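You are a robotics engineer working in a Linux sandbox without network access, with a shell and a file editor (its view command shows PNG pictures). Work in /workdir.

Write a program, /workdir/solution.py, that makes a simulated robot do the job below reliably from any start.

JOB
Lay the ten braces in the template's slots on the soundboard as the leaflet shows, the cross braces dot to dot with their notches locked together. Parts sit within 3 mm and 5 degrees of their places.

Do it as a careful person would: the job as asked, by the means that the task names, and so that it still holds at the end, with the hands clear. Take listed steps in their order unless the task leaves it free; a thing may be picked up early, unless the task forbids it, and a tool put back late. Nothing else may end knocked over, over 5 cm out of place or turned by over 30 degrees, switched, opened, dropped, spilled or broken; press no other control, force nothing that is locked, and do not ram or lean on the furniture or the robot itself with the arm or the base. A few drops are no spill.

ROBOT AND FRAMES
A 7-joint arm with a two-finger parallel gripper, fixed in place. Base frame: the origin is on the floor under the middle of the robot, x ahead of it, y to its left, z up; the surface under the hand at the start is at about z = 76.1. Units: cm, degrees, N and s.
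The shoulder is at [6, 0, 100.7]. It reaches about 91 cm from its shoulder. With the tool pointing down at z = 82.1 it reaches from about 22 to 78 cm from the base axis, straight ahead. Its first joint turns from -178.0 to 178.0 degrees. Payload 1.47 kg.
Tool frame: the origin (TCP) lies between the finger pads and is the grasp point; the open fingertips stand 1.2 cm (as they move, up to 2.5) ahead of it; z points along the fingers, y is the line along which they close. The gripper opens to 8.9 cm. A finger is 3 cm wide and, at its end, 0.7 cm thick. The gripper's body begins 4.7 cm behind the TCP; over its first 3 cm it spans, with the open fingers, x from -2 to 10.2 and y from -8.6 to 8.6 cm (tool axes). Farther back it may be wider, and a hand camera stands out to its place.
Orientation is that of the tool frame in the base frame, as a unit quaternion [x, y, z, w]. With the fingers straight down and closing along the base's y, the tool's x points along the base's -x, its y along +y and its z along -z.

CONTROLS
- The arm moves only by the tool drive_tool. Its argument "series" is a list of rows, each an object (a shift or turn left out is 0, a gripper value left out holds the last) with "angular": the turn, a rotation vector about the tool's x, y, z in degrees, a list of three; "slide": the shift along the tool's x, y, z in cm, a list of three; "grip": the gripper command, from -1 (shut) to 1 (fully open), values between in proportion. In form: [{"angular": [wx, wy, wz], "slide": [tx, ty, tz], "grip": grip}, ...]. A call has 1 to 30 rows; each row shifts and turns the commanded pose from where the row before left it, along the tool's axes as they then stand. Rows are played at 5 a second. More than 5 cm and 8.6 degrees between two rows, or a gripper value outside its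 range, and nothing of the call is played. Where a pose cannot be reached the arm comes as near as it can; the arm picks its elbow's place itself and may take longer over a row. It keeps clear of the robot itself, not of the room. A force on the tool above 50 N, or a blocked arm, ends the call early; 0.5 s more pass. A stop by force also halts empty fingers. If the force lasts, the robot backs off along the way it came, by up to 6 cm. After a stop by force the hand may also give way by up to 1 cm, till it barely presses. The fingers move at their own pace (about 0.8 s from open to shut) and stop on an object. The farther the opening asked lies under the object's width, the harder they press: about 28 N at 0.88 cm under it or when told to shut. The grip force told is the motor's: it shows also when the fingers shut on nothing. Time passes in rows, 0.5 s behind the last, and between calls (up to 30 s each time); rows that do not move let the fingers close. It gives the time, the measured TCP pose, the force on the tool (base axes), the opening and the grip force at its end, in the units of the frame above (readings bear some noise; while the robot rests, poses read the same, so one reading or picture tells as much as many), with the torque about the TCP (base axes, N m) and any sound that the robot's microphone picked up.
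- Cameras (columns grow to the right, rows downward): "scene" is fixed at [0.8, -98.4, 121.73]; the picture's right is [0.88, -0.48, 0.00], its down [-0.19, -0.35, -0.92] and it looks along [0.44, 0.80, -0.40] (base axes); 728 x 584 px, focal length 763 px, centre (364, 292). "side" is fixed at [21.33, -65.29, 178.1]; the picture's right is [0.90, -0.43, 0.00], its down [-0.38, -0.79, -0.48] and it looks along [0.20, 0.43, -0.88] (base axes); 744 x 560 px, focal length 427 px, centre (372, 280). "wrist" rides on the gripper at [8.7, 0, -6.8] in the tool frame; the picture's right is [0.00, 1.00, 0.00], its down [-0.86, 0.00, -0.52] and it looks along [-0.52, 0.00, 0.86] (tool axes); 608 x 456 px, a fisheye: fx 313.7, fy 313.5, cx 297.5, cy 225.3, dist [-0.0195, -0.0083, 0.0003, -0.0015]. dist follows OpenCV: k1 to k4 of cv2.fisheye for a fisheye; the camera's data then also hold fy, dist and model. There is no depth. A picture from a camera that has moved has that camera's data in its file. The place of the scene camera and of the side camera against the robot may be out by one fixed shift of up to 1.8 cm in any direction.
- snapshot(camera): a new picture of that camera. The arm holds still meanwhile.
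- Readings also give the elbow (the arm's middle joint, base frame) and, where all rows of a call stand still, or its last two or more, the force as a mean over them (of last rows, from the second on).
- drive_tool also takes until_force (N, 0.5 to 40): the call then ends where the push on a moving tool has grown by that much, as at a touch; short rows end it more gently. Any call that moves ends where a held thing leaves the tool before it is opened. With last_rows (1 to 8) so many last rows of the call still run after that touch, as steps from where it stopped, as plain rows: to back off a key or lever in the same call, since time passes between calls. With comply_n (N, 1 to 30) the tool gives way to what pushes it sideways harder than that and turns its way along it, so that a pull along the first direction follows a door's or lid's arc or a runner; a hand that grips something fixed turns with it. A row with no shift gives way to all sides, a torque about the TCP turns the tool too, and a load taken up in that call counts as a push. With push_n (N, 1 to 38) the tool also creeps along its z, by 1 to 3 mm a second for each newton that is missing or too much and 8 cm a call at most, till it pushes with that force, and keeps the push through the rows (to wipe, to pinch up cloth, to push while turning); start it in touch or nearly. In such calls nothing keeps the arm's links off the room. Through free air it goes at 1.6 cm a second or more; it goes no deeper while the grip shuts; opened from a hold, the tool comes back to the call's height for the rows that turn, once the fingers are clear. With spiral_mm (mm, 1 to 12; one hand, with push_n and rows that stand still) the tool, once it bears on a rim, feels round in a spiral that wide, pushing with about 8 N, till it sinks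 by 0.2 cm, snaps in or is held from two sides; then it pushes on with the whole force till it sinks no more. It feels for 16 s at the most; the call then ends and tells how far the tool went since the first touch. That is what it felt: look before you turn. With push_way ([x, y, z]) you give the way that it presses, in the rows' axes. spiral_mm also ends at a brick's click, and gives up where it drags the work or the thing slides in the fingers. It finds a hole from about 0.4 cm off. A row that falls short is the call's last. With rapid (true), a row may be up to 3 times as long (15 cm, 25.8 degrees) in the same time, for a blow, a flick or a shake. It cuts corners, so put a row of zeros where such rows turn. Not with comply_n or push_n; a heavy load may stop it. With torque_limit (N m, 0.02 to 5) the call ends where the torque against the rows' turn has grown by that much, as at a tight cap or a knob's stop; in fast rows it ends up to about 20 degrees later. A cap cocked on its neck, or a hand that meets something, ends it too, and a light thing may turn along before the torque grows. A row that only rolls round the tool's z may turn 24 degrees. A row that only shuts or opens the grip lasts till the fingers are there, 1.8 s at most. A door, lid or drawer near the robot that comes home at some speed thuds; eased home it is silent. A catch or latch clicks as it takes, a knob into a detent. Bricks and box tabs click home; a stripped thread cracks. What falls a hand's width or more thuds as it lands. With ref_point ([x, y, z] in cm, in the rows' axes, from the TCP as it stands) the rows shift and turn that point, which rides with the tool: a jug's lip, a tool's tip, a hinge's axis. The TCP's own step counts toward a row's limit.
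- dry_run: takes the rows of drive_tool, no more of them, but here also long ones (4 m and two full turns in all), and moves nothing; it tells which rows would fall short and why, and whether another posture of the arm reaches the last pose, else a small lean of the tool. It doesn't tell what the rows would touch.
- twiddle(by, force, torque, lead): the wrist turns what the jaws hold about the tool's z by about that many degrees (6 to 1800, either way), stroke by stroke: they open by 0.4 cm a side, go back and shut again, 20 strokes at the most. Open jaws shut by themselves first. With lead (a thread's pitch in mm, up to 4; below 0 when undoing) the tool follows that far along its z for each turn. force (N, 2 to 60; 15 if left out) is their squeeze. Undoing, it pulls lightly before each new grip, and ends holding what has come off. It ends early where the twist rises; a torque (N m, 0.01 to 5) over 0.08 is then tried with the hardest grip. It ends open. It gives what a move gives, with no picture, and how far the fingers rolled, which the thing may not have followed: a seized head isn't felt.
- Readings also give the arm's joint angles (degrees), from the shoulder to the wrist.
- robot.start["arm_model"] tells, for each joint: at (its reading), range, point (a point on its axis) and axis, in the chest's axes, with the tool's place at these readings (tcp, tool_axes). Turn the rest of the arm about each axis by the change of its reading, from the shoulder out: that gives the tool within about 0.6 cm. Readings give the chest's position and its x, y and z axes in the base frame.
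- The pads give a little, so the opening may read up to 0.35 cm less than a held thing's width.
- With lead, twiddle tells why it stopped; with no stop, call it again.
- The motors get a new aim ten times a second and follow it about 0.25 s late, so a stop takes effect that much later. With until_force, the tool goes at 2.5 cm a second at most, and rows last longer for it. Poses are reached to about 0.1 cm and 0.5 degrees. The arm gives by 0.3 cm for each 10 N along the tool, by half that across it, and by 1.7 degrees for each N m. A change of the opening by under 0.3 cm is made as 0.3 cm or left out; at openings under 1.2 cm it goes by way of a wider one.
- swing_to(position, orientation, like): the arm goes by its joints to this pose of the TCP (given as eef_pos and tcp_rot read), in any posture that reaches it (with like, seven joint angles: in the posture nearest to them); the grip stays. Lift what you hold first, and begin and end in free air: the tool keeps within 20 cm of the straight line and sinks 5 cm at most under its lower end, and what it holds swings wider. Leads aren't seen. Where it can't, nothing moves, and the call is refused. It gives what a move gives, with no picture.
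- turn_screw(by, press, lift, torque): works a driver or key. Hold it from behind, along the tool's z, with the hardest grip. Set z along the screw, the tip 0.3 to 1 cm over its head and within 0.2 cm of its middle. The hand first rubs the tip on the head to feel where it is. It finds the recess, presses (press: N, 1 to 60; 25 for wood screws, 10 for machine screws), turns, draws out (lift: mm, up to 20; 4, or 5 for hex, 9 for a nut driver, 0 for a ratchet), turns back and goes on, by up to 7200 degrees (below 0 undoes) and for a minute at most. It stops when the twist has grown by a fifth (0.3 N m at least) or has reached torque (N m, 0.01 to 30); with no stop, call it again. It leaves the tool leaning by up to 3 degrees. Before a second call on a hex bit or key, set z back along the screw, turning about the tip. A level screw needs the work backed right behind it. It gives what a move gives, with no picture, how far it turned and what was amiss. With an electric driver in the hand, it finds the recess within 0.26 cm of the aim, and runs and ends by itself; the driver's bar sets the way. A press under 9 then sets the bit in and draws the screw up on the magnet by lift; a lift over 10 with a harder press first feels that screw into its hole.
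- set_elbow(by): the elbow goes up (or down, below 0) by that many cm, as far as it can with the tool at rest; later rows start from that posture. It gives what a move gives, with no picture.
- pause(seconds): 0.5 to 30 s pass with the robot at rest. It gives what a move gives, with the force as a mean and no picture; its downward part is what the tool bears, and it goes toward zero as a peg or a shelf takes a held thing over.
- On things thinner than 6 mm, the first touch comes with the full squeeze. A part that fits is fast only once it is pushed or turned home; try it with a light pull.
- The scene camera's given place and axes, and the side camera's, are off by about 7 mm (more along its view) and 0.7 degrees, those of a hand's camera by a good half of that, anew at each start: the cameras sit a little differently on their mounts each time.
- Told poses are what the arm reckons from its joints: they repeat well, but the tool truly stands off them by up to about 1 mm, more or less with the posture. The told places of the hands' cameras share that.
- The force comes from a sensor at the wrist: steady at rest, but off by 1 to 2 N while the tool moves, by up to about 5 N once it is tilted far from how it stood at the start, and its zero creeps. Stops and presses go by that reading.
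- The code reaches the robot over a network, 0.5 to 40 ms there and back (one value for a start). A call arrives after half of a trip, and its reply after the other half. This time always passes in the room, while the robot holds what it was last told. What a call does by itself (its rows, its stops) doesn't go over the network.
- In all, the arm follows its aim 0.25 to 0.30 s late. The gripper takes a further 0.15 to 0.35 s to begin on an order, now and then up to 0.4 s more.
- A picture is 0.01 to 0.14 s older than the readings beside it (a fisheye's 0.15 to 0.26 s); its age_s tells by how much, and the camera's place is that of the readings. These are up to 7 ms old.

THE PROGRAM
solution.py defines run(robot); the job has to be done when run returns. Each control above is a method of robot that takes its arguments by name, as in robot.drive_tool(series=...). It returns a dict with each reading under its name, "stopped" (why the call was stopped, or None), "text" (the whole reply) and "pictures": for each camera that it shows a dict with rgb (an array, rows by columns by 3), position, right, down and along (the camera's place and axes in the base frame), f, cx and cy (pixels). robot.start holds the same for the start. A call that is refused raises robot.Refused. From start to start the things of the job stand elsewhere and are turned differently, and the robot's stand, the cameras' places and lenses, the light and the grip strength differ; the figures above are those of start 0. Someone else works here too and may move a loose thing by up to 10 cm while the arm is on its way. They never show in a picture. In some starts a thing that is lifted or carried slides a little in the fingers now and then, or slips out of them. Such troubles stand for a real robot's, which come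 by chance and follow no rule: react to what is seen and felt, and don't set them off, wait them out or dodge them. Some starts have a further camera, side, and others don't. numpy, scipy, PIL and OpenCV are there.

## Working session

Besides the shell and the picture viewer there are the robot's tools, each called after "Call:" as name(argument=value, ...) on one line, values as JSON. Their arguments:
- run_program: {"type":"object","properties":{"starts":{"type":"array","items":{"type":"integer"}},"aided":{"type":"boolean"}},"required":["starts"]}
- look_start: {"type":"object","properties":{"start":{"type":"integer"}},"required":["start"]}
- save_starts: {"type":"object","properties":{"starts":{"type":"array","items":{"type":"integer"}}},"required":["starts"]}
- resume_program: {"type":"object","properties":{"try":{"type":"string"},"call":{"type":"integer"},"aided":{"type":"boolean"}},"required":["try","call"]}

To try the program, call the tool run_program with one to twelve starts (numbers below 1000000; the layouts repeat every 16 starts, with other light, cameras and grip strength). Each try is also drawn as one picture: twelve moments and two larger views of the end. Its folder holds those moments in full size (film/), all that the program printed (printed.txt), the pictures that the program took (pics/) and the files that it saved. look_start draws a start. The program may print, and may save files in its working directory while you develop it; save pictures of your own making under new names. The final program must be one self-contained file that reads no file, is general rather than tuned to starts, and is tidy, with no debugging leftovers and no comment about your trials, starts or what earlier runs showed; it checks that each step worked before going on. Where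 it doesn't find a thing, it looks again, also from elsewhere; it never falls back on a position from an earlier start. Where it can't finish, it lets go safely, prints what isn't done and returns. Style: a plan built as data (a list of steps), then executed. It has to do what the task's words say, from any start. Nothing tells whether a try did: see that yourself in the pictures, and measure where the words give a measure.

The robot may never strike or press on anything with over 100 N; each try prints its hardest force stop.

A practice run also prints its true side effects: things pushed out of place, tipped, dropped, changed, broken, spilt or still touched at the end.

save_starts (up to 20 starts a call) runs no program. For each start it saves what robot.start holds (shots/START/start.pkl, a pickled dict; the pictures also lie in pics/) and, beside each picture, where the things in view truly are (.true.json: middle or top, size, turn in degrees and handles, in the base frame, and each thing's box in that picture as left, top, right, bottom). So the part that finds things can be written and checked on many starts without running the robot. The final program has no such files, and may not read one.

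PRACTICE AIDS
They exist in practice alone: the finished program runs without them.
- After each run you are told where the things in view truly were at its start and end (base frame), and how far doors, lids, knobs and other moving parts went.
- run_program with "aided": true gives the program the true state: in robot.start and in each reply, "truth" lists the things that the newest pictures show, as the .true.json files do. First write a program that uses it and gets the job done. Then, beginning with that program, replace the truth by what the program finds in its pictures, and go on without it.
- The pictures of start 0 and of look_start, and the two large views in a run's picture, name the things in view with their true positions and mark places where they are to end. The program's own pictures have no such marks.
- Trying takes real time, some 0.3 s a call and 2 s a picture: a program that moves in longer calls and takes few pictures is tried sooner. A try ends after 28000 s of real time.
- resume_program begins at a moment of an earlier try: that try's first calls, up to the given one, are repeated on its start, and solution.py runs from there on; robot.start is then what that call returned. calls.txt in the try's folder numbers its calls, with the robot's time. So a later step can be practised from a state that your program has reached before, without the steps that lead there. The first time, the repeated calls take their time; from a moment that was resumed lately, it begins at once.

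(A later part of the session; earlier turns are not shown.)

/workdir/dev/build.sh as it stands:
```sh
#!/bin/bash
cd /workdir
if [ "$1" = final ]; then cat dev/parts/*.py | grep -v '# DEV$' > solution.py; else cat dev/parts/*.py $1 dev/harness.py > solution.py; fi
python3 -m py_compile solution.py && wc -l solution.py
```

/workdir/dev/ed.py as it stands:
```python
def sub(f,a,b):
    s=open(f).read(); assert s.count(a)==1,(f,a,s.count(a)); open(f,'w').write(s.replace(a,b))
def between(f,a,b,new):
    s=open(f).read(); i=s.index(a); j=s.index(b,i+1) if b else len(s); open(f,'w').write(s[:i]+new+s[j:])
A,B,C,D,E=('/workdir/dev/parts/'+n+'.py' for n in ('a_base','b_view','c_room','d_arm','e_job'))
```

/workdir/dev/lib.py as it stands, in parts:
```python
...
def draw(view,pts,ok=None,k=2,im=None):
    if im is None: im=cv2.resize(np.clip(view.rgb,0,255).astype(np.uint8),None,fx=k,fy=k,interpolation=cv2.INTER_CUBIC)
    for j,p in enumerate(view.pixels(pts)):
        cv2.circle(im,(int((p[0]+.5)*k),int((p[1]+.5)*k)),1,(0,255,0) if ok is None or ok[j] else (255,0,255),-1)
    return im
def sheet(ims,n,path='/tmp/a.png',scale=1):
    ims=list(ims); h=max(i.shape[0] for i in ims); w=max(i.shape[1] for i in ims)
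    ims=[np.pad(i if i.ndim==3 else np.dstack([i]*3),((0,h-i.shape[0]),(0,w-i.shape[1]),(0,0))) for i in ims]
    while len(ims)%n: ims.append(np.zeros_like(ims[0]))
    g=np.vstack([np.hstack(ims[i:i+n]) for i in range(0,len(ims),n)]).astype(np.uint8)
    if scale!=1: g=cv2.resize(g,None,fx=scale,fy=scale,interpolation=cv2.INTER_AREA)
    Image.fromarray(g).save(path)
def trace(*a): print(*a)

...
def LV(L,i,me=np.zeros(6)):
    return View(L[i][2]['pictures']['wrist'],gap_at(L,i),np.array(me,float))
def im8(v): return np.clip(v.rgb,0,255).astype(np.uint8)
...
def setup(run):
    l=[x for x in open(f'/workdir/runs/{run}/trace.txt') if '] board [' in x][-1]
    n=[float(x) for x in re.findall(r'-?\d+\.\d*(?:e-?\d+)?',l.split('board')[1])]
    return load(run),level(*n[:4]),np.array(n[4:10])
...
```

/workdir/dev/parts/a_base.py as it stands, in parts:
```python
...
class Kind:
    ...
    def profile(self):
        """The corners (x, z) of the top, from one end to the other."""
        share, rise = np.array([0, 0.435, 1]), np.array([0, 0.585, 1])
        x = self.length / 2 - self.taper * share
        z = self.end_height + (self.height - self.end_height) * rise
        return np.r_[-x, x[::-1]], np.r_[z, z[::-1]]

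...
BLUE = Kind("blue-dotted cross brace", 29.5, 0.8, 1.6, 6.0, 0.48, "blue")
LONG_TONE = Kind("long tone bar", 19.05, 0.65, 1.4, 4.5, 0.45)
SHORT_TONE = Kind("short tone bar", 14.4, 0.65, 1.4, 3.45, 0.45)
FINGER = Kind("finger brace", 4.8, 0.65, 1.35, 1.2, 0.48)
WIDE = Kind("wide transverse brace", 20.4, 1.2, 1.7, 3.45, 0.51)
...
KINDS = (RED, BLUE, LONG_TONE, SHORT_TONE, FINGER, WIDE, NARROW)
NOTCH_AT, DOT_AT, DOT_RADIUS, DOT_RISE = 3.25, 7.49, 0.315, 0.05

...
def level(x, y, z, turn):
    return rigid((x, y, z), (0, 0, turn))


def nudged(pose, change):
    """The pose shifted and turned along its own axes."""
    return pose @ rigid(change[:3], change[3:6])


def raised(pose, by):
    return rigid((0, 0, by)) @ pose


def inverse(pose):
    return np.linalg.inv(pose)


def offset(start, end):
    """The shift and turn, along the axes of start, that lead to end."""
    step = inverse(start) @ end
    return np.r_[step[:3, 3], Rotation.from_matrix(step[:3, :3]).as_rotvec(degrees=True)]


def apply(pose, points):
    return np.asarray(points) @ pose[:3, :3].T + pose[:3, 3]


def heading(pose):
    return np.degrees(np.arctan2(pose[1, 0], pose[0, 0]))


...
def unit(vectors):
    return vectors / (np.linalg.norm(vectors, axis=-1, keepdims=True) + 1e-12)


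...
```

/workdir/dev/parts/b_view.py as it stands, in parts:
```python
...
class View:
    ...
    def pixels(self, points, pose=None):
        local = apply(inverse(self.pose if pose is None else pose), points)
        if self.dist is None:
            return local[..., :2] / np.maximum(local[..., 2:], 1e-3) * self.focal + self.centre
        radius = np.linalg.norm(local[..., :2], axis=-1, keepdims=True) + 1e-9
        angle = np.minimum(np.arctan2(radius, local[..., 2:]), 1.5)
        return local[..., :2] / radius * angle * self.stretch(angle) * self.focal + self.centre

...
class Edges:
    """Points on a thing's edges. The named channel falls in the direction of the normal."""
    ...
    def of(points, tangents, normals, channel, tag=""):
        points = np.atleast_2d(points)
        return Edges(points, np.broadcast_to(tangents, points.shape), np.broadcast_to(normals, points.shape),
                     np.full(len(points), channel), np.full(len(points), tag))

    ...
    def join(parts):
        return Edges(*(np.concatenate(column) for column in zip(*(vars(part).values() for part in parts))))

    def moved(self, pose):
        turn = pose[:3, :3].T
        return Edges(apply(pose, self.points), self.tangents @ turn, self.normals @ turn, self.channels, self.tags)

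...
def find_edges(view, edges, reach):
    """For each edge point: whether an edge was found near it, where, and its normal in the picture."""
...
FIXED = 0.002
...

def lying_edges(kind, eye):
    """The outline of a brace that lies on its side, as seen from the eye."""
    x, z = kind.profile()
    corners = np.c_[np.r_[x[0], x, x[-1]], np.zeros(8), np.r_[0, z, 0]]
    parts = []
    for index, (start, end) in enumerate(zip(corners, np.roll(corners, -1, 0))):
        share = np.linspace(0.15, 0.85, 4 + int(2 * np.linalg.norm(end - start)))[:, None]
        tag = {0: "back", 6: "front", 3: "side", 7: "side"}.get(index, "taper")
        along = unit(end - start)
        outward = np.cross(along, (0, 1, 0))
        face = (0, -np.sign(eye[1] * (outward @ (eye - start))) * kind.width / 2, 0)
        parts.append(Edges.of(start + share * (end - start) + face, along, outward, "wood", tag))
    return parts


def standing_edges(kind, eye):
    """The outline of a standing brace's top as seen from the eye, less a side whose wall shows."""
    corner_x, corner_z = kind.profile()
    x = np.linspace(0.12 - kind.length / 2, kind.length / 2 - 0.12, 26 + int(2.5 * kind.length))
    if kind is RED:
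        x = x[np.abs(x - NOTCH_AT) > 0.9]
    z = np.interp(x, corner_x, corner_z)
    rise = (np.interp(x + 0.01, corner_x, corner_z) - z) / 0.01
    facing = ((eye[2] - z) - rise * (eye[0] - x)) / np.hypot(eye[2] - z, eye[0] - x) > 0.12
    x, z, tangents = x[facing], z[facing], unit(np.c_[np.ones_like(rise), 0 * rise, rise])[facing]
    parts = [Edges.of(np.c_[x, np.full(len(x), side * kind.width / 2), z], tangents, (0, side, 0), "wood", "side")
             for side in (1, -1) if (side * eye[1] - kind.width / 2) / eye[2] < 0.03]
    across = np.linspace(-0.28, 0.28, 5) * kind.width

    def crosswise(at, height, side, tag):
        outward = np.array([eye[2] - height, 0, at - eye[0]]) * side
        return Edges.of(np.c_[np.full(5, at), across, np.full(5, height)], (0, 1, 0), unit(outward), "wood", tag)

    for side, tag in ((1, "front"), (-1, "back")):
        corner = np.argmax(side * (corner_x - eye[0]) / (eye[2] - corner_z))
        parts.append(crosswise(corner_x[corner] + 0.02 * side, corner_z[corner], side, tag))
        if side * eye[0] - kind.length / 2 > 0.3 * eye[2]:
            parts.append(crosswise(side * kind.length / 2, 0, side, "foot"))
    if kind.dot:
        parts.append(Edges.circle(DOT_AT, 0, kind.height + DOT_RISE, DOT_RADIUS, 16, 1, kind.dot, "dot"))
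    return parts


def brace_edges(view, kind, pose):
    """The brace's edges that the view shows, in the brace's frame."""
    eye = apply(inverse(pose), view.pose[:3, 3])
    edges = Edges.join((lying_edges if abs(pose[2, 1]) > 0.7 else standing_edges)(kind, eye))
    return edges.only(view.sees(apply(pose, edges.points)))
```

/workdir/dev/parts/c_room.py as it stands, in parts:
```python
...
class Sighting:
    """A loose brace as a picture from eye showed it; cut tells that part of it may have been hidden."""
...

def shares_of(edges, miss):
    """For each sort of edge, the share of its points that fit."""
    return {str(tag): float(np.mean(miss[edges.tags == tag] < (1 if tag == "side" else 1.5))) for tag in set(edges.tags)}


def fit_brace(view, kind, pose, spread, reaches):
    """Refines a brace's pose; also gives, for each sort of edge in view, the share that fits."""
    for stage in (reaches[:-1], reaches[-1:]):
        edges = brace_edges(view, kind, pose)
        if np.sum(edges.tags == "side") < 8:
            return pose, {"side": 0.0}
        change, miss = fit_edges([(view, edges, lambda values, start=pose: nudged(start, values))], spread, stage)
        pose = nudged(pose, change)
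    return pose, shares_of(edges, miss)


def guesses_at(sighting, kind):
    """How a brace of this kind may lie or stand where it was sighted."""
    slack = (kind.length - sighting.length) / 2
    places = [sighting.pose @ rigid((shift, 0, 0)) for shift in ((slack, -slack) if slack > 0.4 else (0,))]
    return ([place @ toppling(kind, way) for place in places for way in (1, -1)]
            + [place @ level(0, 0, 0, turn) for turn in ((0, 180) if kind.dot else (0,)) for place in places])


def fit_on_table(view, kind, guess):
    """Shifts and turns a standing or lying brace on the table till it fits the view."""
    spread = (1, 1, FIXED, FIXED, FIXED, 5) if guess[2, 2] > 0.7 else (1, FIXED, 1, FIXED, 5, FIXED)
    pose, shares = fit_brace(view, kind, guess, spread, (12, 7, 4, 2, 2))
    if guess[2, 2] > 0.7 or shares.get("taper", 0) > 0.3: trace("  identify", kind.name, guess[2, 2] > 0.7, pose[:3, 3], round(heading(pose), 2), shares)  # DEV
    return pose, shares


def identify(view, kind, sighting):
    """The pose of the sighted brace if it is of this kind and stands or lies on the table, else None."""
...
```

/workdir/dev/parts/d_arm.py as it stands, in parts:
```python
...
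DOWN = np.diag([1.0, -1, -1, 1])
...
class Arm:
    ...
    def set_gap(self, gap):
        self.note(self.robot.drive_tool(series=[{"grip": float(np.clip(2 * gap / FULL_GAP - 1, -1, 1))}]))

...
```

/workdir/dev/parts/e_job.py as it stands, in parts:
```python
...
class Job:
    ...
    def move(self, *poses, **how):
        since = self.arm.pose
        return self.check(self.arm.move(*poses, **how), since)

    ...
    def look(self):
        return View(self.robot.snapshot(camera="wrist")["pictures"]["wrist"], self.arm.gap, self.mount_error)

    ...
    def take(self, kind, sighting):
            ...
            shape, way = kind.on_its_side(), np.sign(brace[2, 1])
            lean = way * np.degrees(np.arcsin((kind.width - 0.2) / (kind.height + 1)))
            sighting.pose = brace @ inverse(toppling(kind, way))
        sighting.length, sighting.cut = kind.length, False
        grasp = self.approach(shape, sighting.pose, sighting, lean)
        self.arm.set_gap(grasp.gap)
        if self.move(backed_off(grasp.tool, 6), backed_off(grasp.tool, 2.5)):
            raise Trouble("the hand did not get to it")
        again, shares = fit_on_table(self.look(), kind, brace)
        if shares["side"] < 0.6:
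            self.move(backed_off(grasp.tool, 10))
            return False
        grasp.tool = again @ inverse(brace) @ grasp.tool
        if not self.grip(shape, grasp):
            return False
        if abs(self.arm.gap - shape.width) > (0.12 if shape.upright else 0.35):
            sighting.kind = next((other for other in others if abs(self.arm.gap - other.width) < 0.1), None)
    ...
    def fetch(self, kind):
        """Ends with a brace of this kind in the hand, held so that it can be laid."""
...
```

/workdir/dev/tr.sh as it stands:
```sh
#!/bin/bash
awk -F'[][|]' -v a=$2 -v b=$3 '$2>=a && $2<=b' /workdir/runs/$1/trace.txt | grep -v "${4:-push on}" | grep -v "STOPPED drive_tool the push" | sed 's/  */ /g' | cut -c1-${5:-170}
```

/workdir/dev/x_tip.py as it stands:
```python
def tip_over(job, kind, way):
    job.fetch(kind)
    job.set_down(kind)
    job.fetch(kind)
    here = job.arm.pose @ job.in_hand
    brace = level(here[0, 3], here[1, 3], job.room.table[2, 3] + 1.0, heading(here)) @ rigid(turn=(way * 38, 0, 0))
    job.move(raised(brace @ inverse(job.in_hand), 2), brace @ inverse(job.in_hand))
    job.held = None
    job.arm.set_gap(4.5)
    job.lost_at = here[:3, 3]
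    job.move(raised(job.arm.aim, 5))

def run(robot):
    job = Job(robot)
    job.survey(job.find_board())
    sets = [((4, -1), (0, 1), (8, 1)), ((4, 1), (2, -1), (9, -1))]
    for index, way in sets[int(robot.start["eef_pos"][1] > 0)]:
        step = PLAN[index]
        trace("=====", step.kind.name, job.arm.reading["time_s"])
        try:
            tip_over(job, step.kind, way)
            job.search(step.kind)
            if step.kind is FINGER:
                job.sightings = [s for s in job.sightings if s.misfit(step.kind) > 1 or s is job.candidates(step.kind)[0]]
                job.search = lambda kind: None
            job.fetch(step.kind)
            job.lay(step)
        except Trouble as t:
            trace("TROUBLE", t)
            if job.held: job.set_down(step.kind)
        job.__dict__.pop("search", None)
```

```bash
cd /workdir && for s in 15 1; do echo --- $s; grep -E "=====|closed|\] up|turned|TROUBLE|DOWN|spiral|thud|left the|\] set \[|seated" runs/022_start$s/trace.txt | sed 's/  */ /g' | cut -c1-125; done
```

```text
--- 15
[21|7] ===== finger brace 33.6
[30|9] closed None 0.64 [ 0.042 0.023 -0.063 0.093 0.067 -0.139] [0.1, 0.1, 0.3]
[37|10] set [-0.016 -0.064 -0.021 0.093 0.068 -0. ]
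[49|12] closed None 0.64 [ 0.007 0.032 -0.043 0.093 0.068 0.163] [0.4, 0.1, 0.3]
[69|16] closed None 1.36 [ 0.005 0.061 -0.017 0.086 -0.003 0.113] [0.3, -0.1, 0.6]
[78|16] up 1.36 [ -0.106 -69.04 20.96 ] [-84.4 49.2 7.1 95.4 75.5 120. -51.1]
[81|17] turned 0.64
[90|18] set [-0.005 0.079 -0.456 0.16 -0.2 0.104]
[102|20] closed None 0.68 [-0.045 0.051 -0.123 0.048 0.104 -0.058] [-0.1, 0.0, 1.8]
[114|24] DOWN finger brace 0 [ 0.093 -0.023 0.42 0. 0. -0.117] [0.1, 0.1, 0.6]
[115|24] spiral [-0.058 -0.112 -0.05 0.43 0.637 0.451] [-0.3, 0.9, 1.8]
[119|25] seated [-0.033 -0.009 0.012 0. 0. 0.271] {back:1.00 foot:0.00 front:1.00 side:1.00}
[119|25] ===== red-dotted cross brace 187.6
[132|28] closed None 0.8 [ 0.023 -0.001 -0.022 0.226 -0.12 -0.063] [0.6, -0.1, 0.5]
[139|29] set [-0.036 -0.045 0.008 0.227 -0.12 0. ]
[151|31] closed None 0.8 [ 0.029 -0.044 -0.092 0.226 -0.12 0.005] [-0.1, 0.0, 0.6]
[170|35] closed None 0.8 [ 0.073 0.001 -0.062 0.344 -0.008 0.137] [0.0, -0.3, 0.3]
[184|39] DOWN red-dotted cross brace 0 [ 0.096 -0.002 0.171 0.132 -0.317 -0.076] [0.4, -0.2, 1.8]
[185|39] spiral [-0.178 -0.092 -0.078 0.037 0.511 -0.076] [0.8, 0.4, 0.5]
[189|40] seated [-0.213 -0.04 0.02 0. 0. -0.053] {back:1.00 dot:1.00 side:1.00}
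[189|40] ===== wide transverse brace 300.1
[198|42] closed None 1.2 [-0.036 -0.029 -0.041 0.228 0.019 0.132] [0.2, -0.1, 0.3]
[205|43] set [ 0.007 0.024 0.006 0.228 0.018 -0. ]
[217|45] closed None 1.2 [ 0.015 0.053 -0.061 0.228 0.018 -0.052] [0.4, 0.0, 0.2]
[320|71] closed None 1.72 [ 0.009 0.057 0.301 0.184 0.142 -0.084] [0.1, 0.1, 0.2]
[326|71] set [ 0.001 0.062 -0.465 0.183 0.479 0.113]
[419|94] closed None 1.72 [ 0.033 0.064 0.297 0.081 -0.016 -0.117] [0.1, 0.1, 0.5]
[425|94] set [ 0.064 0.07 -0.451 0.08 0.353 -0. ]
[442|97] TROUBLE it was not found, or could not be taken
--- 1
[21|7] ===== finger brace 33.4
[30|9] closed None 0.65 [ 0.029 0.012 -0.001 -0.137 0.087 0.227] [0.0, -0.1, 0.1]
[37|10] set [ 0.017 -0.008 -0.021 -0.137 0.087 0. ]
[49|12] closed None 0.65 [-0.002 0.065 -0.062 -0.137 0.087 0.13 ] [0.0, -0.2, 0.0]
[69|16] closed None 1.35 [-0.058 0.031 -0.042 -0.099 0.11 0.268] [0.1, -0.2, 0.5]
[78|16] up 1.35 [ -0.064 -69. 21. ] [-25.1 49.5 6.4 95.2 75.8 120.4 -51.4]
[81|17] turned 0.65
[90|18] set [-0.01 -0.002 -0.469 0.009 -0.114 0.114]
[102|20] closed None 0.65 [-0.009 -0.062 -0.061 0.008 -0.114 0.126] [0.4, 0.2, 0.3]
[112|23] DOWN finger brace 0 [ 0.025 -0.071 0.43 0.214 0.141 -0.067] [0.3, 0.0, 0.6]
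[113|23] spiral [-0.249 0.003 -0.019 -0.24 0.271 -0.166] [0.3, -0.2, 0.3]
[117|24] seated [-0.146 0.065 0.014 -0. 0. -0.144] {back:1.00 foot:0.00 front:1.00 side:1.00}
[117|24] ===== long tone bar 190.1
[126|26] closed None 0.65 [ 0.001 0.027 -0.03 -0.055 0.153 -0.058] [0.0, 0.2, 0.1]
[133|27] set [-0.052 -0.013 -0.002 -0.055 0.153 0. ]
[145|29] closed None 0.65 [ 0.057 0.004 -0.04 0.049 0.104 0.074] [-0.1, 0.1, -0.1]
[164|33] closed None 0.65 [ 0.033 -0.04 -0.05 -0.049 -0.103 -0.102] [-0.1, -0.1, -0.1]
[174|36] DOWN long tone bar 0 [-0.033 -0.057 -0.024 0.283 0.226 0.081] [-0.1, 0.2, 0.1]
[178|37] seated [ 0.013 -0.005 0.023 -0. 0. -0.043] {back:1.00 front:1.00 side:1.00}
[178|37] ===== narrow transverse brace 278.9
[187|39] closed None 0.91 [-0.022 0.039 0.01 -0.087 0.241 -0.075] [0.1, 0.1, -0.1]
[194|40] set [ 0.077 -0.057 -0.032 0.114 -0.013 0. ]
[206|42] closed None 0.88 [ 0.023 0.027 -0.01 0.114 -0.013 -0.12 ] [-0.2, 0.2, -0.1]
[225|46] closed None 0.91 [ 0.011 0.021 -0.04 -0.126 -0.102 -0.186] [-0.1, -0.1, 0.1]
[235|49] DOWN narrow transverse brace 0 [ 0.024 -0.021 0.006 0.044 0.106 -0.022] [0.1, 0.3, 0.9]
[239|50] seated [ 0.064 -0.007 0.018 0. 0. -0.008] {back:1.00 front:1.00 side:1.00}
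```

```bash
cd /workdir && dev/tr.sh 022_start15 218 330 "board seen\|same" 170 | head -60
```

```text
[218|46] held [ 0.04 -0.035 0. 0. -0. -0.128] {front:1.00 side:1.00}
[227|47] sightings 4 (47.8,-33.2,-169 L20.6) (31.3,-51.6,61 L5.0) (25.5,-25.1,166 L5.1) (70.9,-38.0,-143 L5.0)
[227|47] grasp 0.1 True [-1.2 0. -3.22 0. 0. 0. ] [ -0. -0. -180.] [-37.512 29.666 0. 111.442 0.005 38.895 -48.794]
[231|48] identify wide transverse brace False [ 48.01 -34.08 74.477] -168.81 {back:1.00 front:1.00 side:1.00 taper:1.00}
[231|48] grasp 0.01 True [ 0. 0. -2.96 -0. -0. -180. ] [-21.738 0. -0. ] [-36.911 23.706 0. 126.199 -47.4 19.625 -4.507]
[236|49] identify wide transverse brace False [ 48.24 -34.301 74.477] -171.03 {back:0.00 front:0.00 side:0.26 taper:1.00}
[241|50] sightings 4 (47.9,-33.2,-169 L20.7) (44.7,-51.8,134 L14.2) (31.4,-51.6,61 L4.9) (70.9,-38.0,-144 L5.0)
[241|50] grasp 0.1 True [-1.2 0. -3.22 0. 0. 0. ] [ -0. -0. -180.] [-37.475 29.71 0. 111.368 0.005 38.925 -48.769]
[245|51] identify wide transverse brace False [ 48.005 -34.077 74.477] -168.83 {back:1.00 front:1.00 side:1.00 taper:1.00}
[245|51] grasp 0.01 True [ 0. 0. -2.96 -0. -0. -180. ] [-21.738 -0. 0. ] [-36.908 23.7 0. 126.205 -47.404 19.633 -4.482]
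[250|52] identify wide transverse brace False [ 48.177 -34.305 74.477] -171.04 {back:0.00 front:0.00 side:0.26 taper:1.00}
[255|53] sightings 5 (47.9,-33.2,-169 L20.6) (44.6,-51.8,134 L14.3) (31.4,-51.5,61 L4.9)
[255|53] grasp 0.06 True [-1.2 0. -3.22 0. 0. 0. ] [ -0. -0. -180.] [37.09 53.64 0. 69.212 0.005 57.15 30.741]
[259|54] identify wide transverse brace True [57.932 40.588 73.876] -173.78 {back:0.80 front:0.00 side:0.45}
[259|54] identify wide transverse brace True [59.169 40.722 73.876] -173.77 {back:0.00 front:0.80 side:0.47}
[259|54] identify long tone bar True [58.63 40.42 73.877] -173.77 {back:1.00 front:1.00 side:1.00}
[263|55] sightings 7 (58.6,40.4,-174 L18.9)
[266|56] sightings 8 
[269|57] sightings 8 
[272|58] sightings 8 
[275|59] sightings 8 
[278|60] sightings 8 
[281|61] sightings 8 
[284|62] sightings 8 
[287|63] sightings 7 (25.1,-25.0,166 L4.8)
[290|64] sightings 7 (71.0,-37.9,-142 L4.9)
[293|65] sightings 8 
[294|65] REFUSED swing_to it found no way there; nothing moved
[297|66] sightings 6 (25.3,-25.0,166 L4.9) (31.3,-51.6,64 L5.0)
[300|67] sightings 6 (57.0,-55.0,100 L14.3) (44.9,-52.0,134 L14.3)
[303|68] sightings 7 (71.1,-37.8,-140 L4.9)
[306|69] sightings 7 (31.2,-51.9,62 L4.8)
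[312|71] fallen [ 57.99 -31.289 75.051] [ 37.677 -35.298 74.93 ]
[312|71] grasp 3.1 False [ 0. 0. -2.59 0. 0. 0. ] [ 0. 0. -180.] [-38.587 28.647 0. 113.571 0.426 37.567 -50.092]
[320|71] closed None 1.72 [ 0.009 0.057 0.301 0.184 0.142 -0.084] [0.1, 0.1, 0.2]
[322|71] set down [ 47.919 -33.371 73.876] 11.249354904382244
[326|71] set [ 0.001 0.062 -0.465 0.183 0.479 0.113]
[328|71] grasp 0.1 True [-1.2 0. -3.22 0. 0. 0. ] [0. 0. 0.] [-37.546 29.914 0. 111.022 0.005 39.067 -48.802]
```

```bash
cd /workdir && cat > /tmp/v.py <<'E'
exec(open('/workdir/dev/lib.py').read())
L,B,me=setup('022_start15')
v=LV(L,231,me); s=Sighting(level(47.8,-33.2,73.876,-169),20.6)
p=identify(v,WIDE,s)
ims=[]
v2=LV(L,236,me)
for vv in (v,v2):
    e=brace_edges(vv,WIDE,p); ims.append(draw(vv,apply(p,e.points),k=2)[:,300:900])
for r in ((12,7,4,2,2),(6,4,2,2),(4,2,2)):
    q,sh=fit_brace(v2,WIDE,p,(1, FIXED, 1, FIXED, 5, FIXED),r); print(offset(p,q),sh)
for c in (79,82): ims.append(cv2.resize(im8(LV(L,c,me)),None,fx=2,fy=2)[:,300:900])
sheet(ims,4,scale=0.75)
E
python3 /tmp/v.py
```

```text
  identify wide transverse brace False [ 48.011 -34.08   74.477] -168.81 {'side': 1.0, 'taper': 1.0, 'back': 1.0, 'front': 1.0}
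[-0.181  0.    -0.261 -0.    -2.222  0.   ] {'side': 0.25675675675675674, 'taper': 1.0, 'back': 0.0, 'front': 0.0}
[ 0.017  0.002 -0.063 -0.    -0.123  0.   ] {'side': 1.0, 'taper': 1.0, 'back': 1.0, 'front': 1.0}
[ 0.017  0.002 -0.063 -0.    -0.122  0.   ] {'side': 1.0, 'taper': 1.0, 'back': 1.0, 'front': 1.0}
```

View /tmp/a.png

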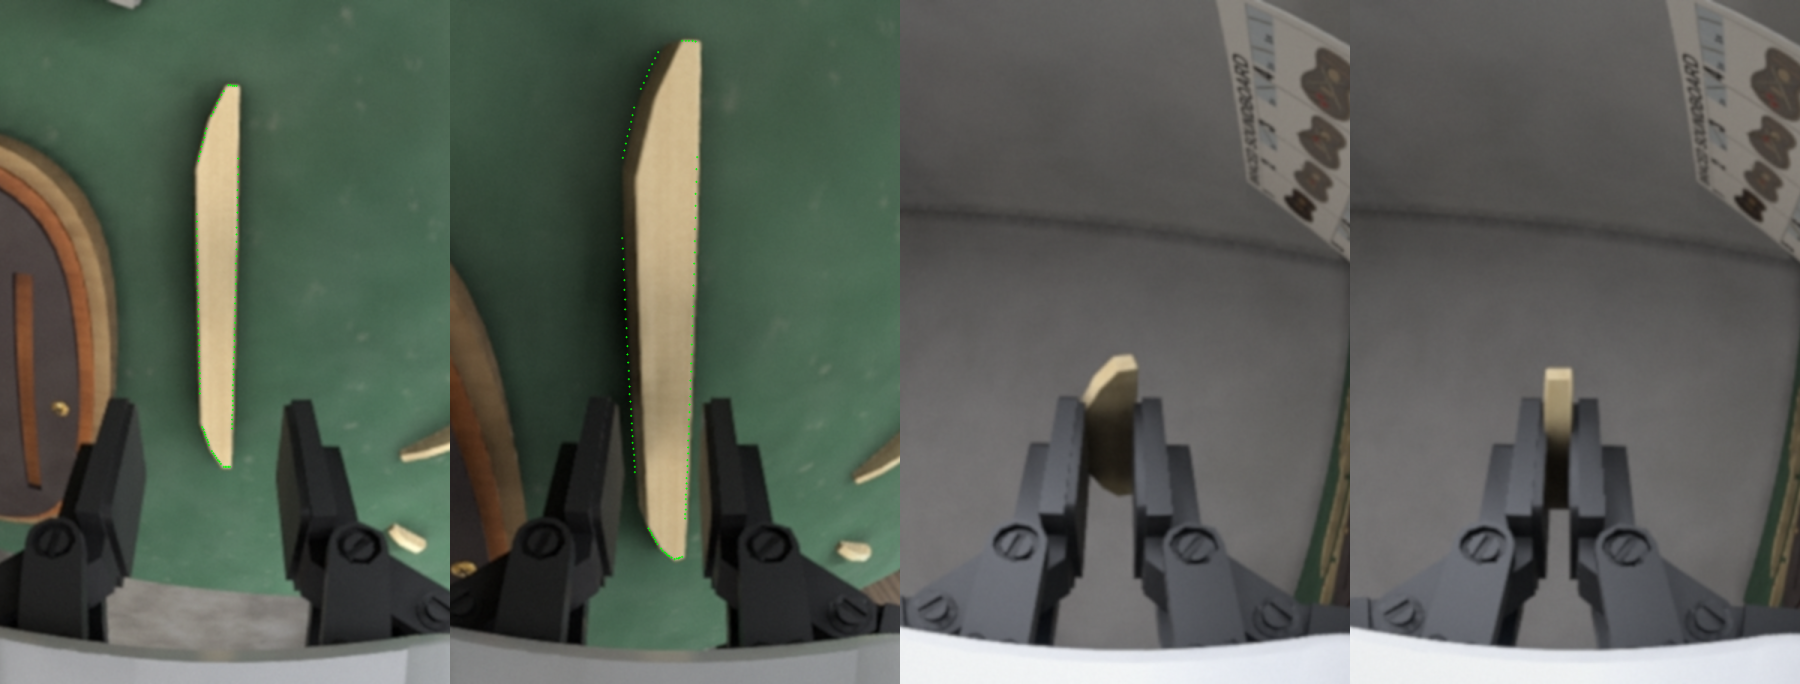

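```bash
cd /workdir && cat > /tmp/e.py <<'E'
exec(open('/workdir/dev/ed.py').read())
sub(C,"def fit_on_table(view, kind, guess):","def fit_on_table(view, kind, guess, reaches):")
sub(C,"fit_brace(view, kind, guess, spread, (12, 7, 4, 2, 2))","fit_brace(view, kind, guess, spread, reaches)")
sub(C,"fit_on_table(view, kind, guess)\n        shape","fit_on_table(view, kind, guess, (12, 7, 4, 2, 2))\n        shape")
sub(E,"fit_on_table(self.look(), kind, brace)","fit_on_table(self.look(), kind, brace, (6, 4, 2, 2))")
X='/workdir/dev/x_tip.py'
between(X,"    job.fetch(kind)\n    here","def run",'''    job.fetch(kind)
    here = job.arm.pose @ job.in_hand
    brace = level(here[0, 3], here[1, 3], job.room.table[2, 3] + 0.2, heading(here))
    tool = brace @ inverse(job.in_hand)
    job.move(raised(tool, 1), tool, step=0.5)
    job.held = None
    job.arm.set_gap(5)
    job.lost_at = here[:3, 3]
    job.move(raised(job.arm.aim, kind.height - 0.2 - 0.95 - 0.2))
    job.move(nudged(job.arm.aim, (0, way * 3.6, 0, 0, 0, 0)), step=1.2)
    job.move(raised(job.arm.aim, 5))

''')
sub(X,"sets = [((4, -1), (0, 1), (8, 1)), ((4, 1), (2, -1), (9, -1))]","sets = [((0, 1), (1, -1), (8, 1), (3, -1)), ((2, -1), (9, -1), (8, -1), (5, 1))]")
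E
python3 /tmp/e.py; dev/build.sh dev/x_tip.py
```

```text
1677 solution.py
```

Call:
run_program(starts=[15,1], aided=true)

```text
start 15: the program ran to its end; ended at 836 s after 569 calls; force stops 0; side effects: none; picture: runs/023_start15/film.png
truly, at the start (base frame, cm): red-dotted cross brace middle [36.9, 23.7, 74.8], turned 177.0 degrees; blue-dotted cross brace middle [44.2, 33.4, 74.8], turned 1.0 degrees; long tone bar middle [58.7, 40.4, 74.7], turned 6.0 degrees; short tone bar middle [44.8, -52.0, 74.7], turned -46.0 degrees; wide transverse brace middle [48.0, -31.3, 74.8], turned 9.0 degrees; narrow transverse brace middle [57.0, -55.1, 74.7], turned -80.0 degrees; finger brace middle [71.2, -37.9, 74.7], turned -140.0 degrees; finger brace middle [31.1, -52.0, 74.7], turned 62.0 degrees; finger brace middle [53.7, -39.3, 74.7], turned 72.0 degrees; finger brace middle [25.1, -25.1, 74.7], turned -14.0 degrees
truly, at the end (base frame, cm): red-dotted cross brace middle [39.2, -4.1, 76.9], turned -45.0 degrees; blue-dotted cross brace middle [44.4, 30.8, 74.4], turned 3.0 degrees; long tone bar middle [58.7, 40.4, 74.7], turned 6.0 degrees; short tone bar middle [45.6, -51.3, 74.3], turned -46.0 degrees; wide transverse brace middle [41.5, -20.2, 76.9], turned 0.0 degrees; narrow transverse brace middle [57.0, -55.1, 74.7], turned -80.0 degrees; finger brace middle [71.2, -37.9, 74.7], turned -140.0 degrees; finger brace middle [31.1, -52.0, 74.7], turned 62.0 degrees; finger brace middle [53.7, -39.3, 74.7], turned 72.0 degrees; finger brace middle [25.1, -25.1, 74.7], turned -14.0 degrees

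start 1: the program ran to its end; ended at 308 s after 216 calls; force stops 0; side effects: none; picture: runs/023_start1/film.png
truly, at the start (base frame, cm): red-dotted cross brace middle [12.0, 51.3, 74.8], turned 40.0 degrees; blue-dotted cross brace middle [17.6, 64.5, 74.8], turned 48.0 degrees; long tone bar middle [6.1, 71.6, 74.7], turned -51.0 degrees; short tone bar middle [74.6, 0.1, 74.7], turned -159.0 degrees; wide transverse brace middle [67.6, 23.9, 74.8], turned 54.0 degrees; narrow transverse brace middle [53.2, 0.0, 74.7], turned -13.0 degrees; finger brace middle [78.7, 22.2, 74.7], turned 8.0 degrees; finger brace middle [28.8, 21.5, 74.7], turned 31.0 degrees; finger brace middle [50.8, 10.7, 74.7], turned -155.0 degrees; finger brace middle [34.0, 14.6, 74.7], turned -51.0 degrees
truly, at the end (base frame, cm): red-dotted cross brace middle [12.0, 51.3, 74.8], turned 40.0 degrees; blue-dotted cross brace middle [17.6, 64.5, 74.8], turned 48.0 degrees; long tone bar middle [6.1, 71.6, 74.7], turned -51.0 degrees; short tone bar middle [74.6, 0.1, 74.7], turned -159.0 degrees; wide transverse brace middle [47.2, 25.7, 76.9], turned 45.0 degrees; narrow transverse brace middle [50.2, 22.8, 76.8], turned 45.0 degrees; finger brace middle [78.7, 22.2, 74.7], turned 8.0 degrees; finger brace middle [28.8, 21.5, 74.7], turned 31.0 degrees; finger brace middle [54.2, 15.0, 74.8], turned 179.0 degrees; finger brace middle [34.0, 14.6, 74.7], turned -51.0 degrees
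```

```bash
cd /workdir && for s in 15 1; do echo --- $s; grep -E "=====|closed|\] up|turned|TROUBLE|DOWN|spiral|thud|left the|seated" runs/023_start$s/trace.txt | sed 's/  */ /g' | cut -c1-105; done
```

```text
--- 15
[21|7] ===== red-dotted cross brace 32.3
[33|10] closed None 0.8 [-0.023 -0.061 -0.094 0.112 -0.117 0.039] [0.5, 0.0, 0.0]
[52|13] closed None 0.8 [-0.066 0.001 -0.054 0.112 -0.117 0.04 ] [0.2, -0.1, 0.2]
[76|17] closed None 1.64 [ 0.093 0.049 -0.058 -0.101 -0.147 -0.132] [-0.2, 0.0, 0.7]
[85|17] up 1.64 [ -0.195 -68.932 21.067] [ 11.2 42.5 -4. 107.3 73.7 126.1 -59.6]
[88|18] turned 0.8
[109|21] closed None 0.8 [ 0.002 0.013 -0.039 -0.023 0.059 -0.096] [0.2, 0.4, 0.4]
[124|25] DOWN red-dotted cross brace 0 [ 0.053 0.035 0.427 0.106 0.044 -0.229] [0.1, 0.1, 1.2]
[125|25] spiral [-0.208 0.01 -0.032 -0.219 0.529 -0.123] [0.8, -0.8, 0.8]
[129|26] seated [-0.207 0.041 0.02 -0. 0. -0.08 ] {back:1.00 dot:1.00 side:1.00}
[129|26] ===== blue-dotted cross brace 216.4
[138|28] closed None 0.8 [ 0.025 0.001 0.006 -0.113 -0.116 0.03 ] [0.0, 0.0, 0.6]
[157|31] closed None 0.8 [-0.054 -0.013 -0.054 -0.114 -0.115 -0.081] [0.0, -0.3, 0.2]
[181|35] closed None 0.0 [ 0.026 -0.159 -0.436 0.372 -0.096 -0.214] [-0.8, 1.1, 6.5]
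[198|38] closed None 0.0 [ 0.024 -0.102 -0.402 0.243 0.169 -0.24 ] [-0.8, 1.3, 5.6]
[199|38] STOPPED drive_tool stopped in row 3: the held thing left the tool; the commanded pose is now the
[264|56] closed None 1.59 [ 0.011 0.024 -0.156 0.118 -0.071 0.163] [0.3, -0.1, 0.6]
[283|58] closed None 0.0 [ 0.059 -0.127 -0.398 0.016 0.045 0.049] [-0.4, 0.9, 6.5]
[284|58] STOPPED drive_tool stopped in row 3: the held thing left the tool; the commanded pose is now the
[301|61] closed None 0.0 [ 0.027 -0.114 -0.405 0.126 0.229 0.095] [-0.4, 1.3, 5.6]
[302|61] STOPPED drive_tool stopped in row 3: the held thing left the tool; the commanded pose is now the
[367|79] closed None 1.59 [ 0.093 0.027 -0.121 0.009 -0.282 -0.071] [0.3, -0.1, 0.4]
[386|81] STOPPED drive_tool stopped in row 1: the held thing left the tool; the commanded pose is now the
[386|81] closed None 0.0 [ 0.05 -0.066 -0.343 -0.098 -0.019 0.105] [-0.1, 0.4, 1.7]
[405|85] TROUBLE it was not found, or could not be taken
[405|85] ===== wide transverse brace 624.9
[414|87] closed None 1.2 [-0.008 -0.008 -0.003 0.123 -0.105 -0.096] [0.1, 0.4, 0.2]
[433|90] closed None 1.2 [ 0.01 0.006 -0.023 0.124 -0.105 -0.002] [0.1, 0.5, 0.3]
[454|94] closed None 1.2 [ 0.046 0.01 -0.003 0.009 -0.114 -0.035] [0.0, 0.6, 0.1]
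[470|100] DOWN wide transverse brace 0 [-0.004 -0.002 -0.014 -0.115 0.114 0.157] [0.4, 0.6, 0.9]
[474|101] seated [-0.041 0.01 0.038 0. 0. 0.183] {back:1.00 front:1.00 side:1.00}
[474|101] ===== short tone bar 715.0
[483|103] closed None 0.64 [-0.013 -0.014 -0.055 -0.195 -0.166 0.129] [0.0, 0.6, 0.7]
[502|106] closed None 0.64 [-0.014 0.001 -0.035 -0.195 -0.166 0.059] [0.1, 0.6, 0.5]
[569|125] TROUBLE it was not found, or could not be taken
--- 1
[21|7] ===== long tone bar 32.2
[30|9] closed None 0.65 [ 0.055 -0.072 -0.009 -0.104 0.049 0.073] [-0.1, -0.3, 0.3]
[33|10] STOPPED drive_tool stopped in row 5: the held thing left the tool; the commanded pose is now the 
[33|10] TROUBLE it slipped out of the fingers
[33|10] ===== narrow transverse brace 53.9
[46|13] closed None 0.91 [ 0.072 0.005 -0.009 -0.114 0.013 0.284] [0.3, -0.6, 0.0]
[65|16] closed None 0.91 [ 0.076 0.021 -0.069 -0.114 0.014 0.028] [-0.1, -0.2, 0.4]
[86|20] closed None 0.91 [ 0.001 0.026 -0.039 -0.012 -0.114 -0.178] [0.2, 0.0, 0.2]
[96|23] DOWN narrow transverse brace 0 [ 0.029 0.05 -0.03 -0.168 0.193 -0.014] [0.0, 0.0, 0.3]
[100|24] seated [ 0.095 0.029 0.026 0. 0. -0.033] {back:1.00 front:1.00 side:1.00}
[100|24] ===== wide transverse brace 147.1
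[109|26] closed None 1.2 [ 0.023 -0.029 -0.068 -0.102 -0.052 -0.211] [-0.1, -0.2, -0.1]
[128|29] closed None 1.2 [-0.008 -0.052 -0.038 -0.102 -0.052 -0.058] [-0.1, 0.0, 0.2]
[149|33] closed None 1.2 [-0.005 0.029 -0.078 -0.102 -0.053 0.009] [-0.3, 0.0, 0.2]
[159|36] DOWN wide transverse brace 0 [ 0.044 -0.027 -0.025 -0.106 0.044 -0.068] [0.2, -0.1, 0.5]
[163|37] seated [ 0.047 0.013 0.028 0. 0. -0.126] {back:1.00 front:1.00 side:1.00}
[163|37] ===== finger brace 233.0
[172|39] closed None 0.65 [-0.021 0.018 -0.05 -0.249 0.061 0.087] [0.0, 0.1, 0.1]
[191|42] closed None 0.65 [-0.044 -0.015 -0.08 -0.223 -0.051 -0.187] [0.1, 0.4, 0.0]
[213|46] closed None 1.35 [ 0.023 -0.003 -0.015 -0.071 -0.065 0.024] [-0.1, -0.2, 0.0]
[216|46] STOPPED drive_tool stopped in row 12: the held thing left the tool; the commanded pose is now th
[216|46] TEXT heard: thud
[216|46] TROUBLE it slipped out of the fingers
```

```bash
cd /workdir && cat > /tmp/v.py <<'E'
import re,glob,sys,numpy as np,collections
def vec(l): return np.array([float(x) for x in l.split('[')[2].split(']')[0].split()])
R=collections.defaultdict(list); S=collections.defaultdict(list)
for d in sum((glob.glob(f'/workdir/runs/{p}_start*') for p in ('014','015','017','022','023')),[]):
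    if d.endswith('017_start0'): continue
    for l in open(d+'/trace.txt'):
        if '] DOWN' in l:
            k=l.split()[2]; v=vec(l); R[k].append((v[0],v[1],v[2]<0.15))
        if '] seated' in l: S[k].append(vec(l)[:2])
for k,v in R.items():
    v=np.array(v); print(k, 'seated pos',np.mean(S[k],0).round(3))
    for a,name,edges in ((0,'x',(-1,-0.06,-0.02,0.02,0.06,1)),(1,'y',(-1,-0.04,-0.015,0.015,0.04,1))):
        print('   ',name,' '.join(f"{int(v[m,2].sum())}/{m.sum()}" for lo,hi in zip(edges,edges[1:]) for m in [(v[:,a]>lo)&(v[:,a]<=hi)]))
E
python3 /tmp/v.py; dev/tr.sh 023_start15 164 185 "board seen\|same" 170; dev/tr.sh 023_start15 508 535 "board seen\|same" 170 | head -20
```

```text
red-dotted seated pos [-0.035  0.012]
    x 3/3 5/5 7/15 1/10 1/14
    y 0/2 1/3 4/11 6/11 6/20
blue-dotted seated pos [-0.024  0.013]
    x 7/10 4/7 4/8 2/2 0/1
    y 0/0 1/1 7/10 4/4 5/13
long seated pos [ 0.018 -0.002]
    x 0/0 2/3 4/5 8/9 5/6
    y 3/4 2/3 4/5 5/6 5/5
short seated pos [ 0.011 -0.006]
    x 0/0 1/2 2/3 8/13 4/4
    y 0/1 3/4 5/5 4/7 3/5
finger seated pos [ 0.016 -0.005]
    x 8/14 17/30 20/57 13/61 3/68
    y 6/31 6/37 27/71 11/43 11/48
wide seated pos [-0.004  0.   ]
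    x 1/1 1/1 4/4 5/7 3/4
    y 1/1 4/5 4/6 3/3 2/2
narrow seated pos [0.039 0.087]
    x 0/4 5/8 4/10 7/13 0/1
    y 2/7 2/6 4/5 3/6 5/12
[169|33] sightings 7 (44.2,34.5,-179 L29.4) (58.5,40.4,-174 L19.0)
[169|33] grasp 0.48 True [ 0. 0. -3.22 0. 0. 0. ] [ 0. 0. -0.] [ 42.095 25.73 0. 118.151 0.005 36.121 -139.011]
[173|34] identify blue-dotted cross brace False [44.201 33.814 74.225] -178.93 {back:1.00 side:0.99 taper:1.00}
[173|34] grasp 0.11 True [ 0. 0. -2.821 -0. -0. -180. ] [-13.342 0. -0. ] [ 46.031 32.032 0. 106.591 -12.036 51.515 53.3 ]
[178|35] identify blue-dotted cross brace False [43.414 33.605 74.224] -178.94 {front:1.00 side:0.63 taper:1.00}
[181|35] closed None 0.0 [ 0.026 -0.159 -0.436 0.372 -0.096 -0.214] [-0.8, 1.1, 6.5]
[514|108] sightings 7 (45.6,-51.3,134 L14.3)
[514|108] grasp 0.01 True [ 0. 0. -3.22 0. 0. 0. ] [ -0. -0. -180.] [-52.324 47.978 0. 79.507 0.005 52.517 -6.457]
[518|109] identify short tone bar False [ 45.077 -51.696 74.15 ] 134.11 {back:1.00 front:1.00 side:0.55 taper:1.00}
[518|109] identify short tone bar True [ 45.28 -51.533 73.824] 134.12 {back:1.00 front:0.00 side:0.52}
[518|109] identify narrow transverse brace False [ 45.024 -51.777 74.273] 134.18 {back:1.00 front:1.00 side:1.00 taper:0.81}
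[518|109] grasp 0.85 True [ 0.502 0. -3.435 0. 6. 0. ] [ -0. 0. -180.] [-45.755 73.809 0. 33.416 -3.666 67.873 35.818]
[522|110] identify short tone bar True [ 57.117 -55.028 73.824] 99.58 {back:1.00 front:1.00 side:0.50}
[522|110] identify narrow transverse brace True [ 56.968 -55.047 73.825] 99.62 {back:1.00 front:1.00 side:1.00}
[526|111] sightings 8 
[529|112] sightings 8 
[532|113] sightings 8 
[535|114] sightings 8 
```

```bash
cd /workdir && cat > /tmp/v.py <<'E'
exec(open('/workdir/dev/lib.py').read())
L,B,me=setup('023_start15')
ims=[]
for c,kind,s in ((518,SHORT_TONE,Sighting(level(45.6,-51.3,73.824,134),14.3)),(173,BLUE,Sighting(level(44.2,34.5,73.824,-179),29.4))):
    v=LV(L,c,me)
    for g in guesses_at(s,kind)[:2]:
        p,sh=fit_on_table(v,kind,g,(12,7,4,2,2))
        if sh.get('taper',0)>0.8: break
    e=brace_edges(v,kind,p); f,at,ac=find_edges(v,e.moved(p),3); r=np.sum((at-v.pixels(apply(p,e.points)))*ac,1)
    for nm,m in (('top',(e.tags=='side')&(e.points[:,2]>1)),('foot',(e.tags=='side')&(e.points[:,2]<1))): print(nm,r[m].round(1))
    ims.append(draw(v,apply(p,e.points),k=3)[:1000,700:1100])
v=LV(L,178,me); e=brace_edges(v,kind,p); ims.append(draw(v,apply(p,e.points),k=3)[:1000,700:1100])
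sheet(ims,3,scale=0.8)
E
python3 /tmp/v.py
```

```text
  identify short tone bar False [ 45.076 -51.697  74.15 ] 134.11 {'back': 1.0, 'front': 1.0, 'taper': 1.0, 'side': 0.5490196078431373}
top [0.1 0.1 0.1 0.1 0.2 0.1 0.1 0.1 0.1 0.1 0.1 0.1 0.2 0.2 0.2 0.2 0.2 0.2 0.2]
foot [1.  1.  0.9 1.  1.  0.9 0.9 0.9 1.  1.  1.1 1.2 1.2 1.2 1.2 1.2 1.1 1.1 1.1 1.1 1.1 1.  1.1 1.1 1.1 1.1 1.3 1.3 1.2 1.2 1.2 1.2]
  identify blue-dotted cross brace False [44.2   33.814 74.225] -178.93 {'back': 1.0, 'taper': 1.0, 'side': 0.9901960784313726}
top [0.1 0.2 0.3 0.4 0.4 0.3 0.3 0.3 0.3 0.3 0.3 0.3 0.4 0.3 0.3 0.3 0.3 0.4 0.3 0.2 0.3 0.4 0.5 0.5 0.5 0.5 0.5 0.4 0.4 0.5 0.5 0.4 0.4 0.5 0.4 0.2 0.5 0.6 0.6]
foot [0.2 0.3 0.3 0.2 0.3 0.4 0.5 0.5 0.5 0.3 0.2 0.3 0.2 0.4 0.4 0.6 0.6 0.5 0.4 0.2 0.3 0.3 0.2 0.4 0.5 0.5 0.7 0.7 0.8 0.6 0.4 0.3 0.4 0.4 0.2 0.3 0.4 0.5 0.5 0.1 0.2 0.2 0.3 0.4 0.4 0.3 0.3 0.4 0.4
 0.3 0.4 0.5 0.6 0.6 0.6 0.7 0.8 0.8 0.7 0.6 0.5 0.5 0.5]
```

View /tmp/a.png

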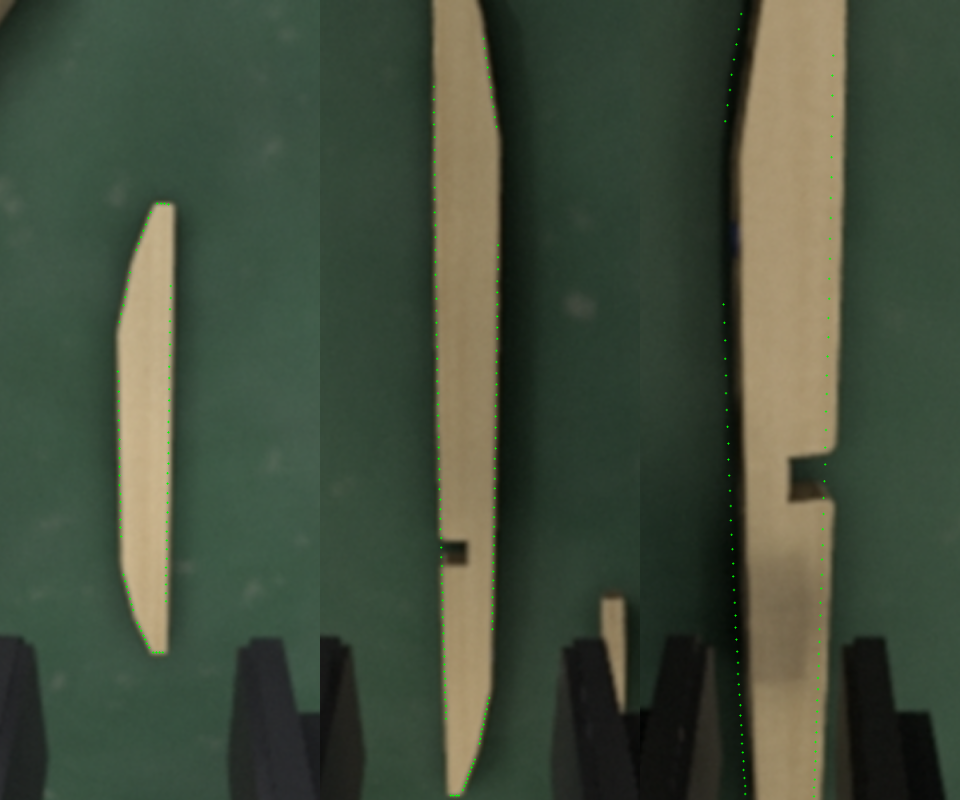

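```bash
cd /workdir && cat > /tmp/e.py <<'E'
exec(open('/workdir/dev/ed.py').read())
sub(A,"19.05, 0.65, 1.4,","19.05, 0.65, 1.44,"); sub(A,"14.4, 0.65, 1.4,","14.4, 0.65, 1.44,"); sub(A,"3.25, 7.49,","3.25, 7.43,")
between(B,"def lying_edges","def standing_edges",'''def lying_edges(kind, eye):
    """The outline of a brace that lies on its side as seen from the eye, less the edges whose wall shows plainly."""
    x, z = kind.profile()
    corners = np.c_[np.r_[x[0], x, x[-1]], np.zeros(8), np.r_[0, z, 0]]
    parts = []
    for index, (start, end) in enumerate(zip(corners, np.roll(corners, -1, 0))):
        share = np.linspace(0.15, 0.85, 4 + int(2 * np.linalg.norm(end - start)))[:, None]
        tag = {0: "back", 6: "front", 3: "side", 7: "side"}.get(index, "taper")
        along = unit(end - start)
        outward = np.cross(along, (0, 1, 0))
        wall = kind.width * (outward @ (eye - start)) / np.sum((eye - start) ** 2)
        face = (0, np.sign(eye[1]) * kind.width / 2 * (wall < 0), 0)
        if wall < 0.008:
            parts.append(Edges.of(start + share * (end - start) + face, along, outward, "wood", tag))
    return parts


''')
between(C,"def shares_of","def fit_brace",'''def shares_of(edges, miss, side_limit=1.0):
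    """For each sort of edge, the share of its points that fit."""
    return {str(tag): float(np.mean(miss[edges.tags == tag] < (side_limit if tag == "side" else 1.5)))
            for tag in set(edges.tags)}


''')
sub(C,"    return pose, shares_of(edges, miss)\n","    return pose, shares_of(edges, miss, 1.0 if pose[2, 2] > 0.7 else 1.5)\n")
between(C,"def fit_on_table","    if guess[2, 2] > 0.7 or",'''def fit_on_table(view, kind, guess, within):
    """Shifts and turns a standing or lying brace on the table, by about so many cm, till it fits the view."""
    spread = (within, within, FIXED, FIXED, FIXED, 5 * within)
    if guess[2, 2] < 0.7:
        spread = (within, FIXED, within, FIXED, 5 * within, FIXED)
    pose, shares = fit_brace(view, kind, guess, spread, (12, 7, 4, 2, 2))
''')
sub(C,"fit_on_table(view, kind, guess, (12, 7, 4, 2, 2))","fit_on_table(view, kind, guess, 1.0)")
sub(E,"fit_on_table(self.look(), kind, brace, (6, 4, 2, 2))","fit_on_table(self.look(), kind, brace, 0.2)")
E
python3 /tmp/e.py; cat > /tmp/v.py <<'E'
exec(open('/workdir/dev/lib.py').read())
for run,items in (('023_start15',((518,None,SHORT_TONE,(45.6,-51.3,73.824,134),14.3),(173,178,BLUE,(44.2,34.5,73.824,-179),29.4))),('022_start15',((231,236,WIDE,(47.8,-33.2,73.876,-169),20.6),))):
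  L,B,me=setup(run)
  for c,c2,kind,s,l in items:
    p=identify(LV(L,c,me),kind,Sighting(level(*s),l))
    if c2: q,_=fit_on_table(LV(L,c2,me),kind,p,0.2); print(offset(p,q))
ims=[]
for run in ('017_start15','017_start3','017_start6','015_start14'):
    L,B,me=setup(run); idx=[i for i,x in enumerate(L) if x[0]=='snapshot']
    ims.append(im8(LV(L,idx[-3],me)))
sheet(ims,2)
E
python3 /tmp/v.py
```

```text
  identify short tone bar False [ 45.072 -51.75   74.15 ] 134.09 {'taper': 1.0, 'side': 1.0, 'back': 1.0, 'front': 1.0}
  identify blue-dotted cross brace False [44.2   33.814 74.225] -178.93 {'taper': 1.0, 'side': 0.9901960784313726, 'back': 1.0}
  identify blue-dotted cross brace False [43.548 33.615 74.225] -178.98 {'taper': 1.0, 'side': 0.9523809523809523, 'front': 1.0}
[ 0.656  0.    -0.187 -0.    -0.045  0.   ]
  identify wide transverse brace False [ 48.012 -34.08   74.477] -168.81 {'taper': 1.0, 'side': 1.0, 'back': 1.0, 'front': 1.0}
  identify wide transverse brace False [ 48.029 -34.141  74.479] -168.92 {'taper': 1.0, 'side': 1.0, 'back': 1.0, 'front': 1.0}
[-0.005  0.002 -0.063 -0.    -0.113  0.   ]
```

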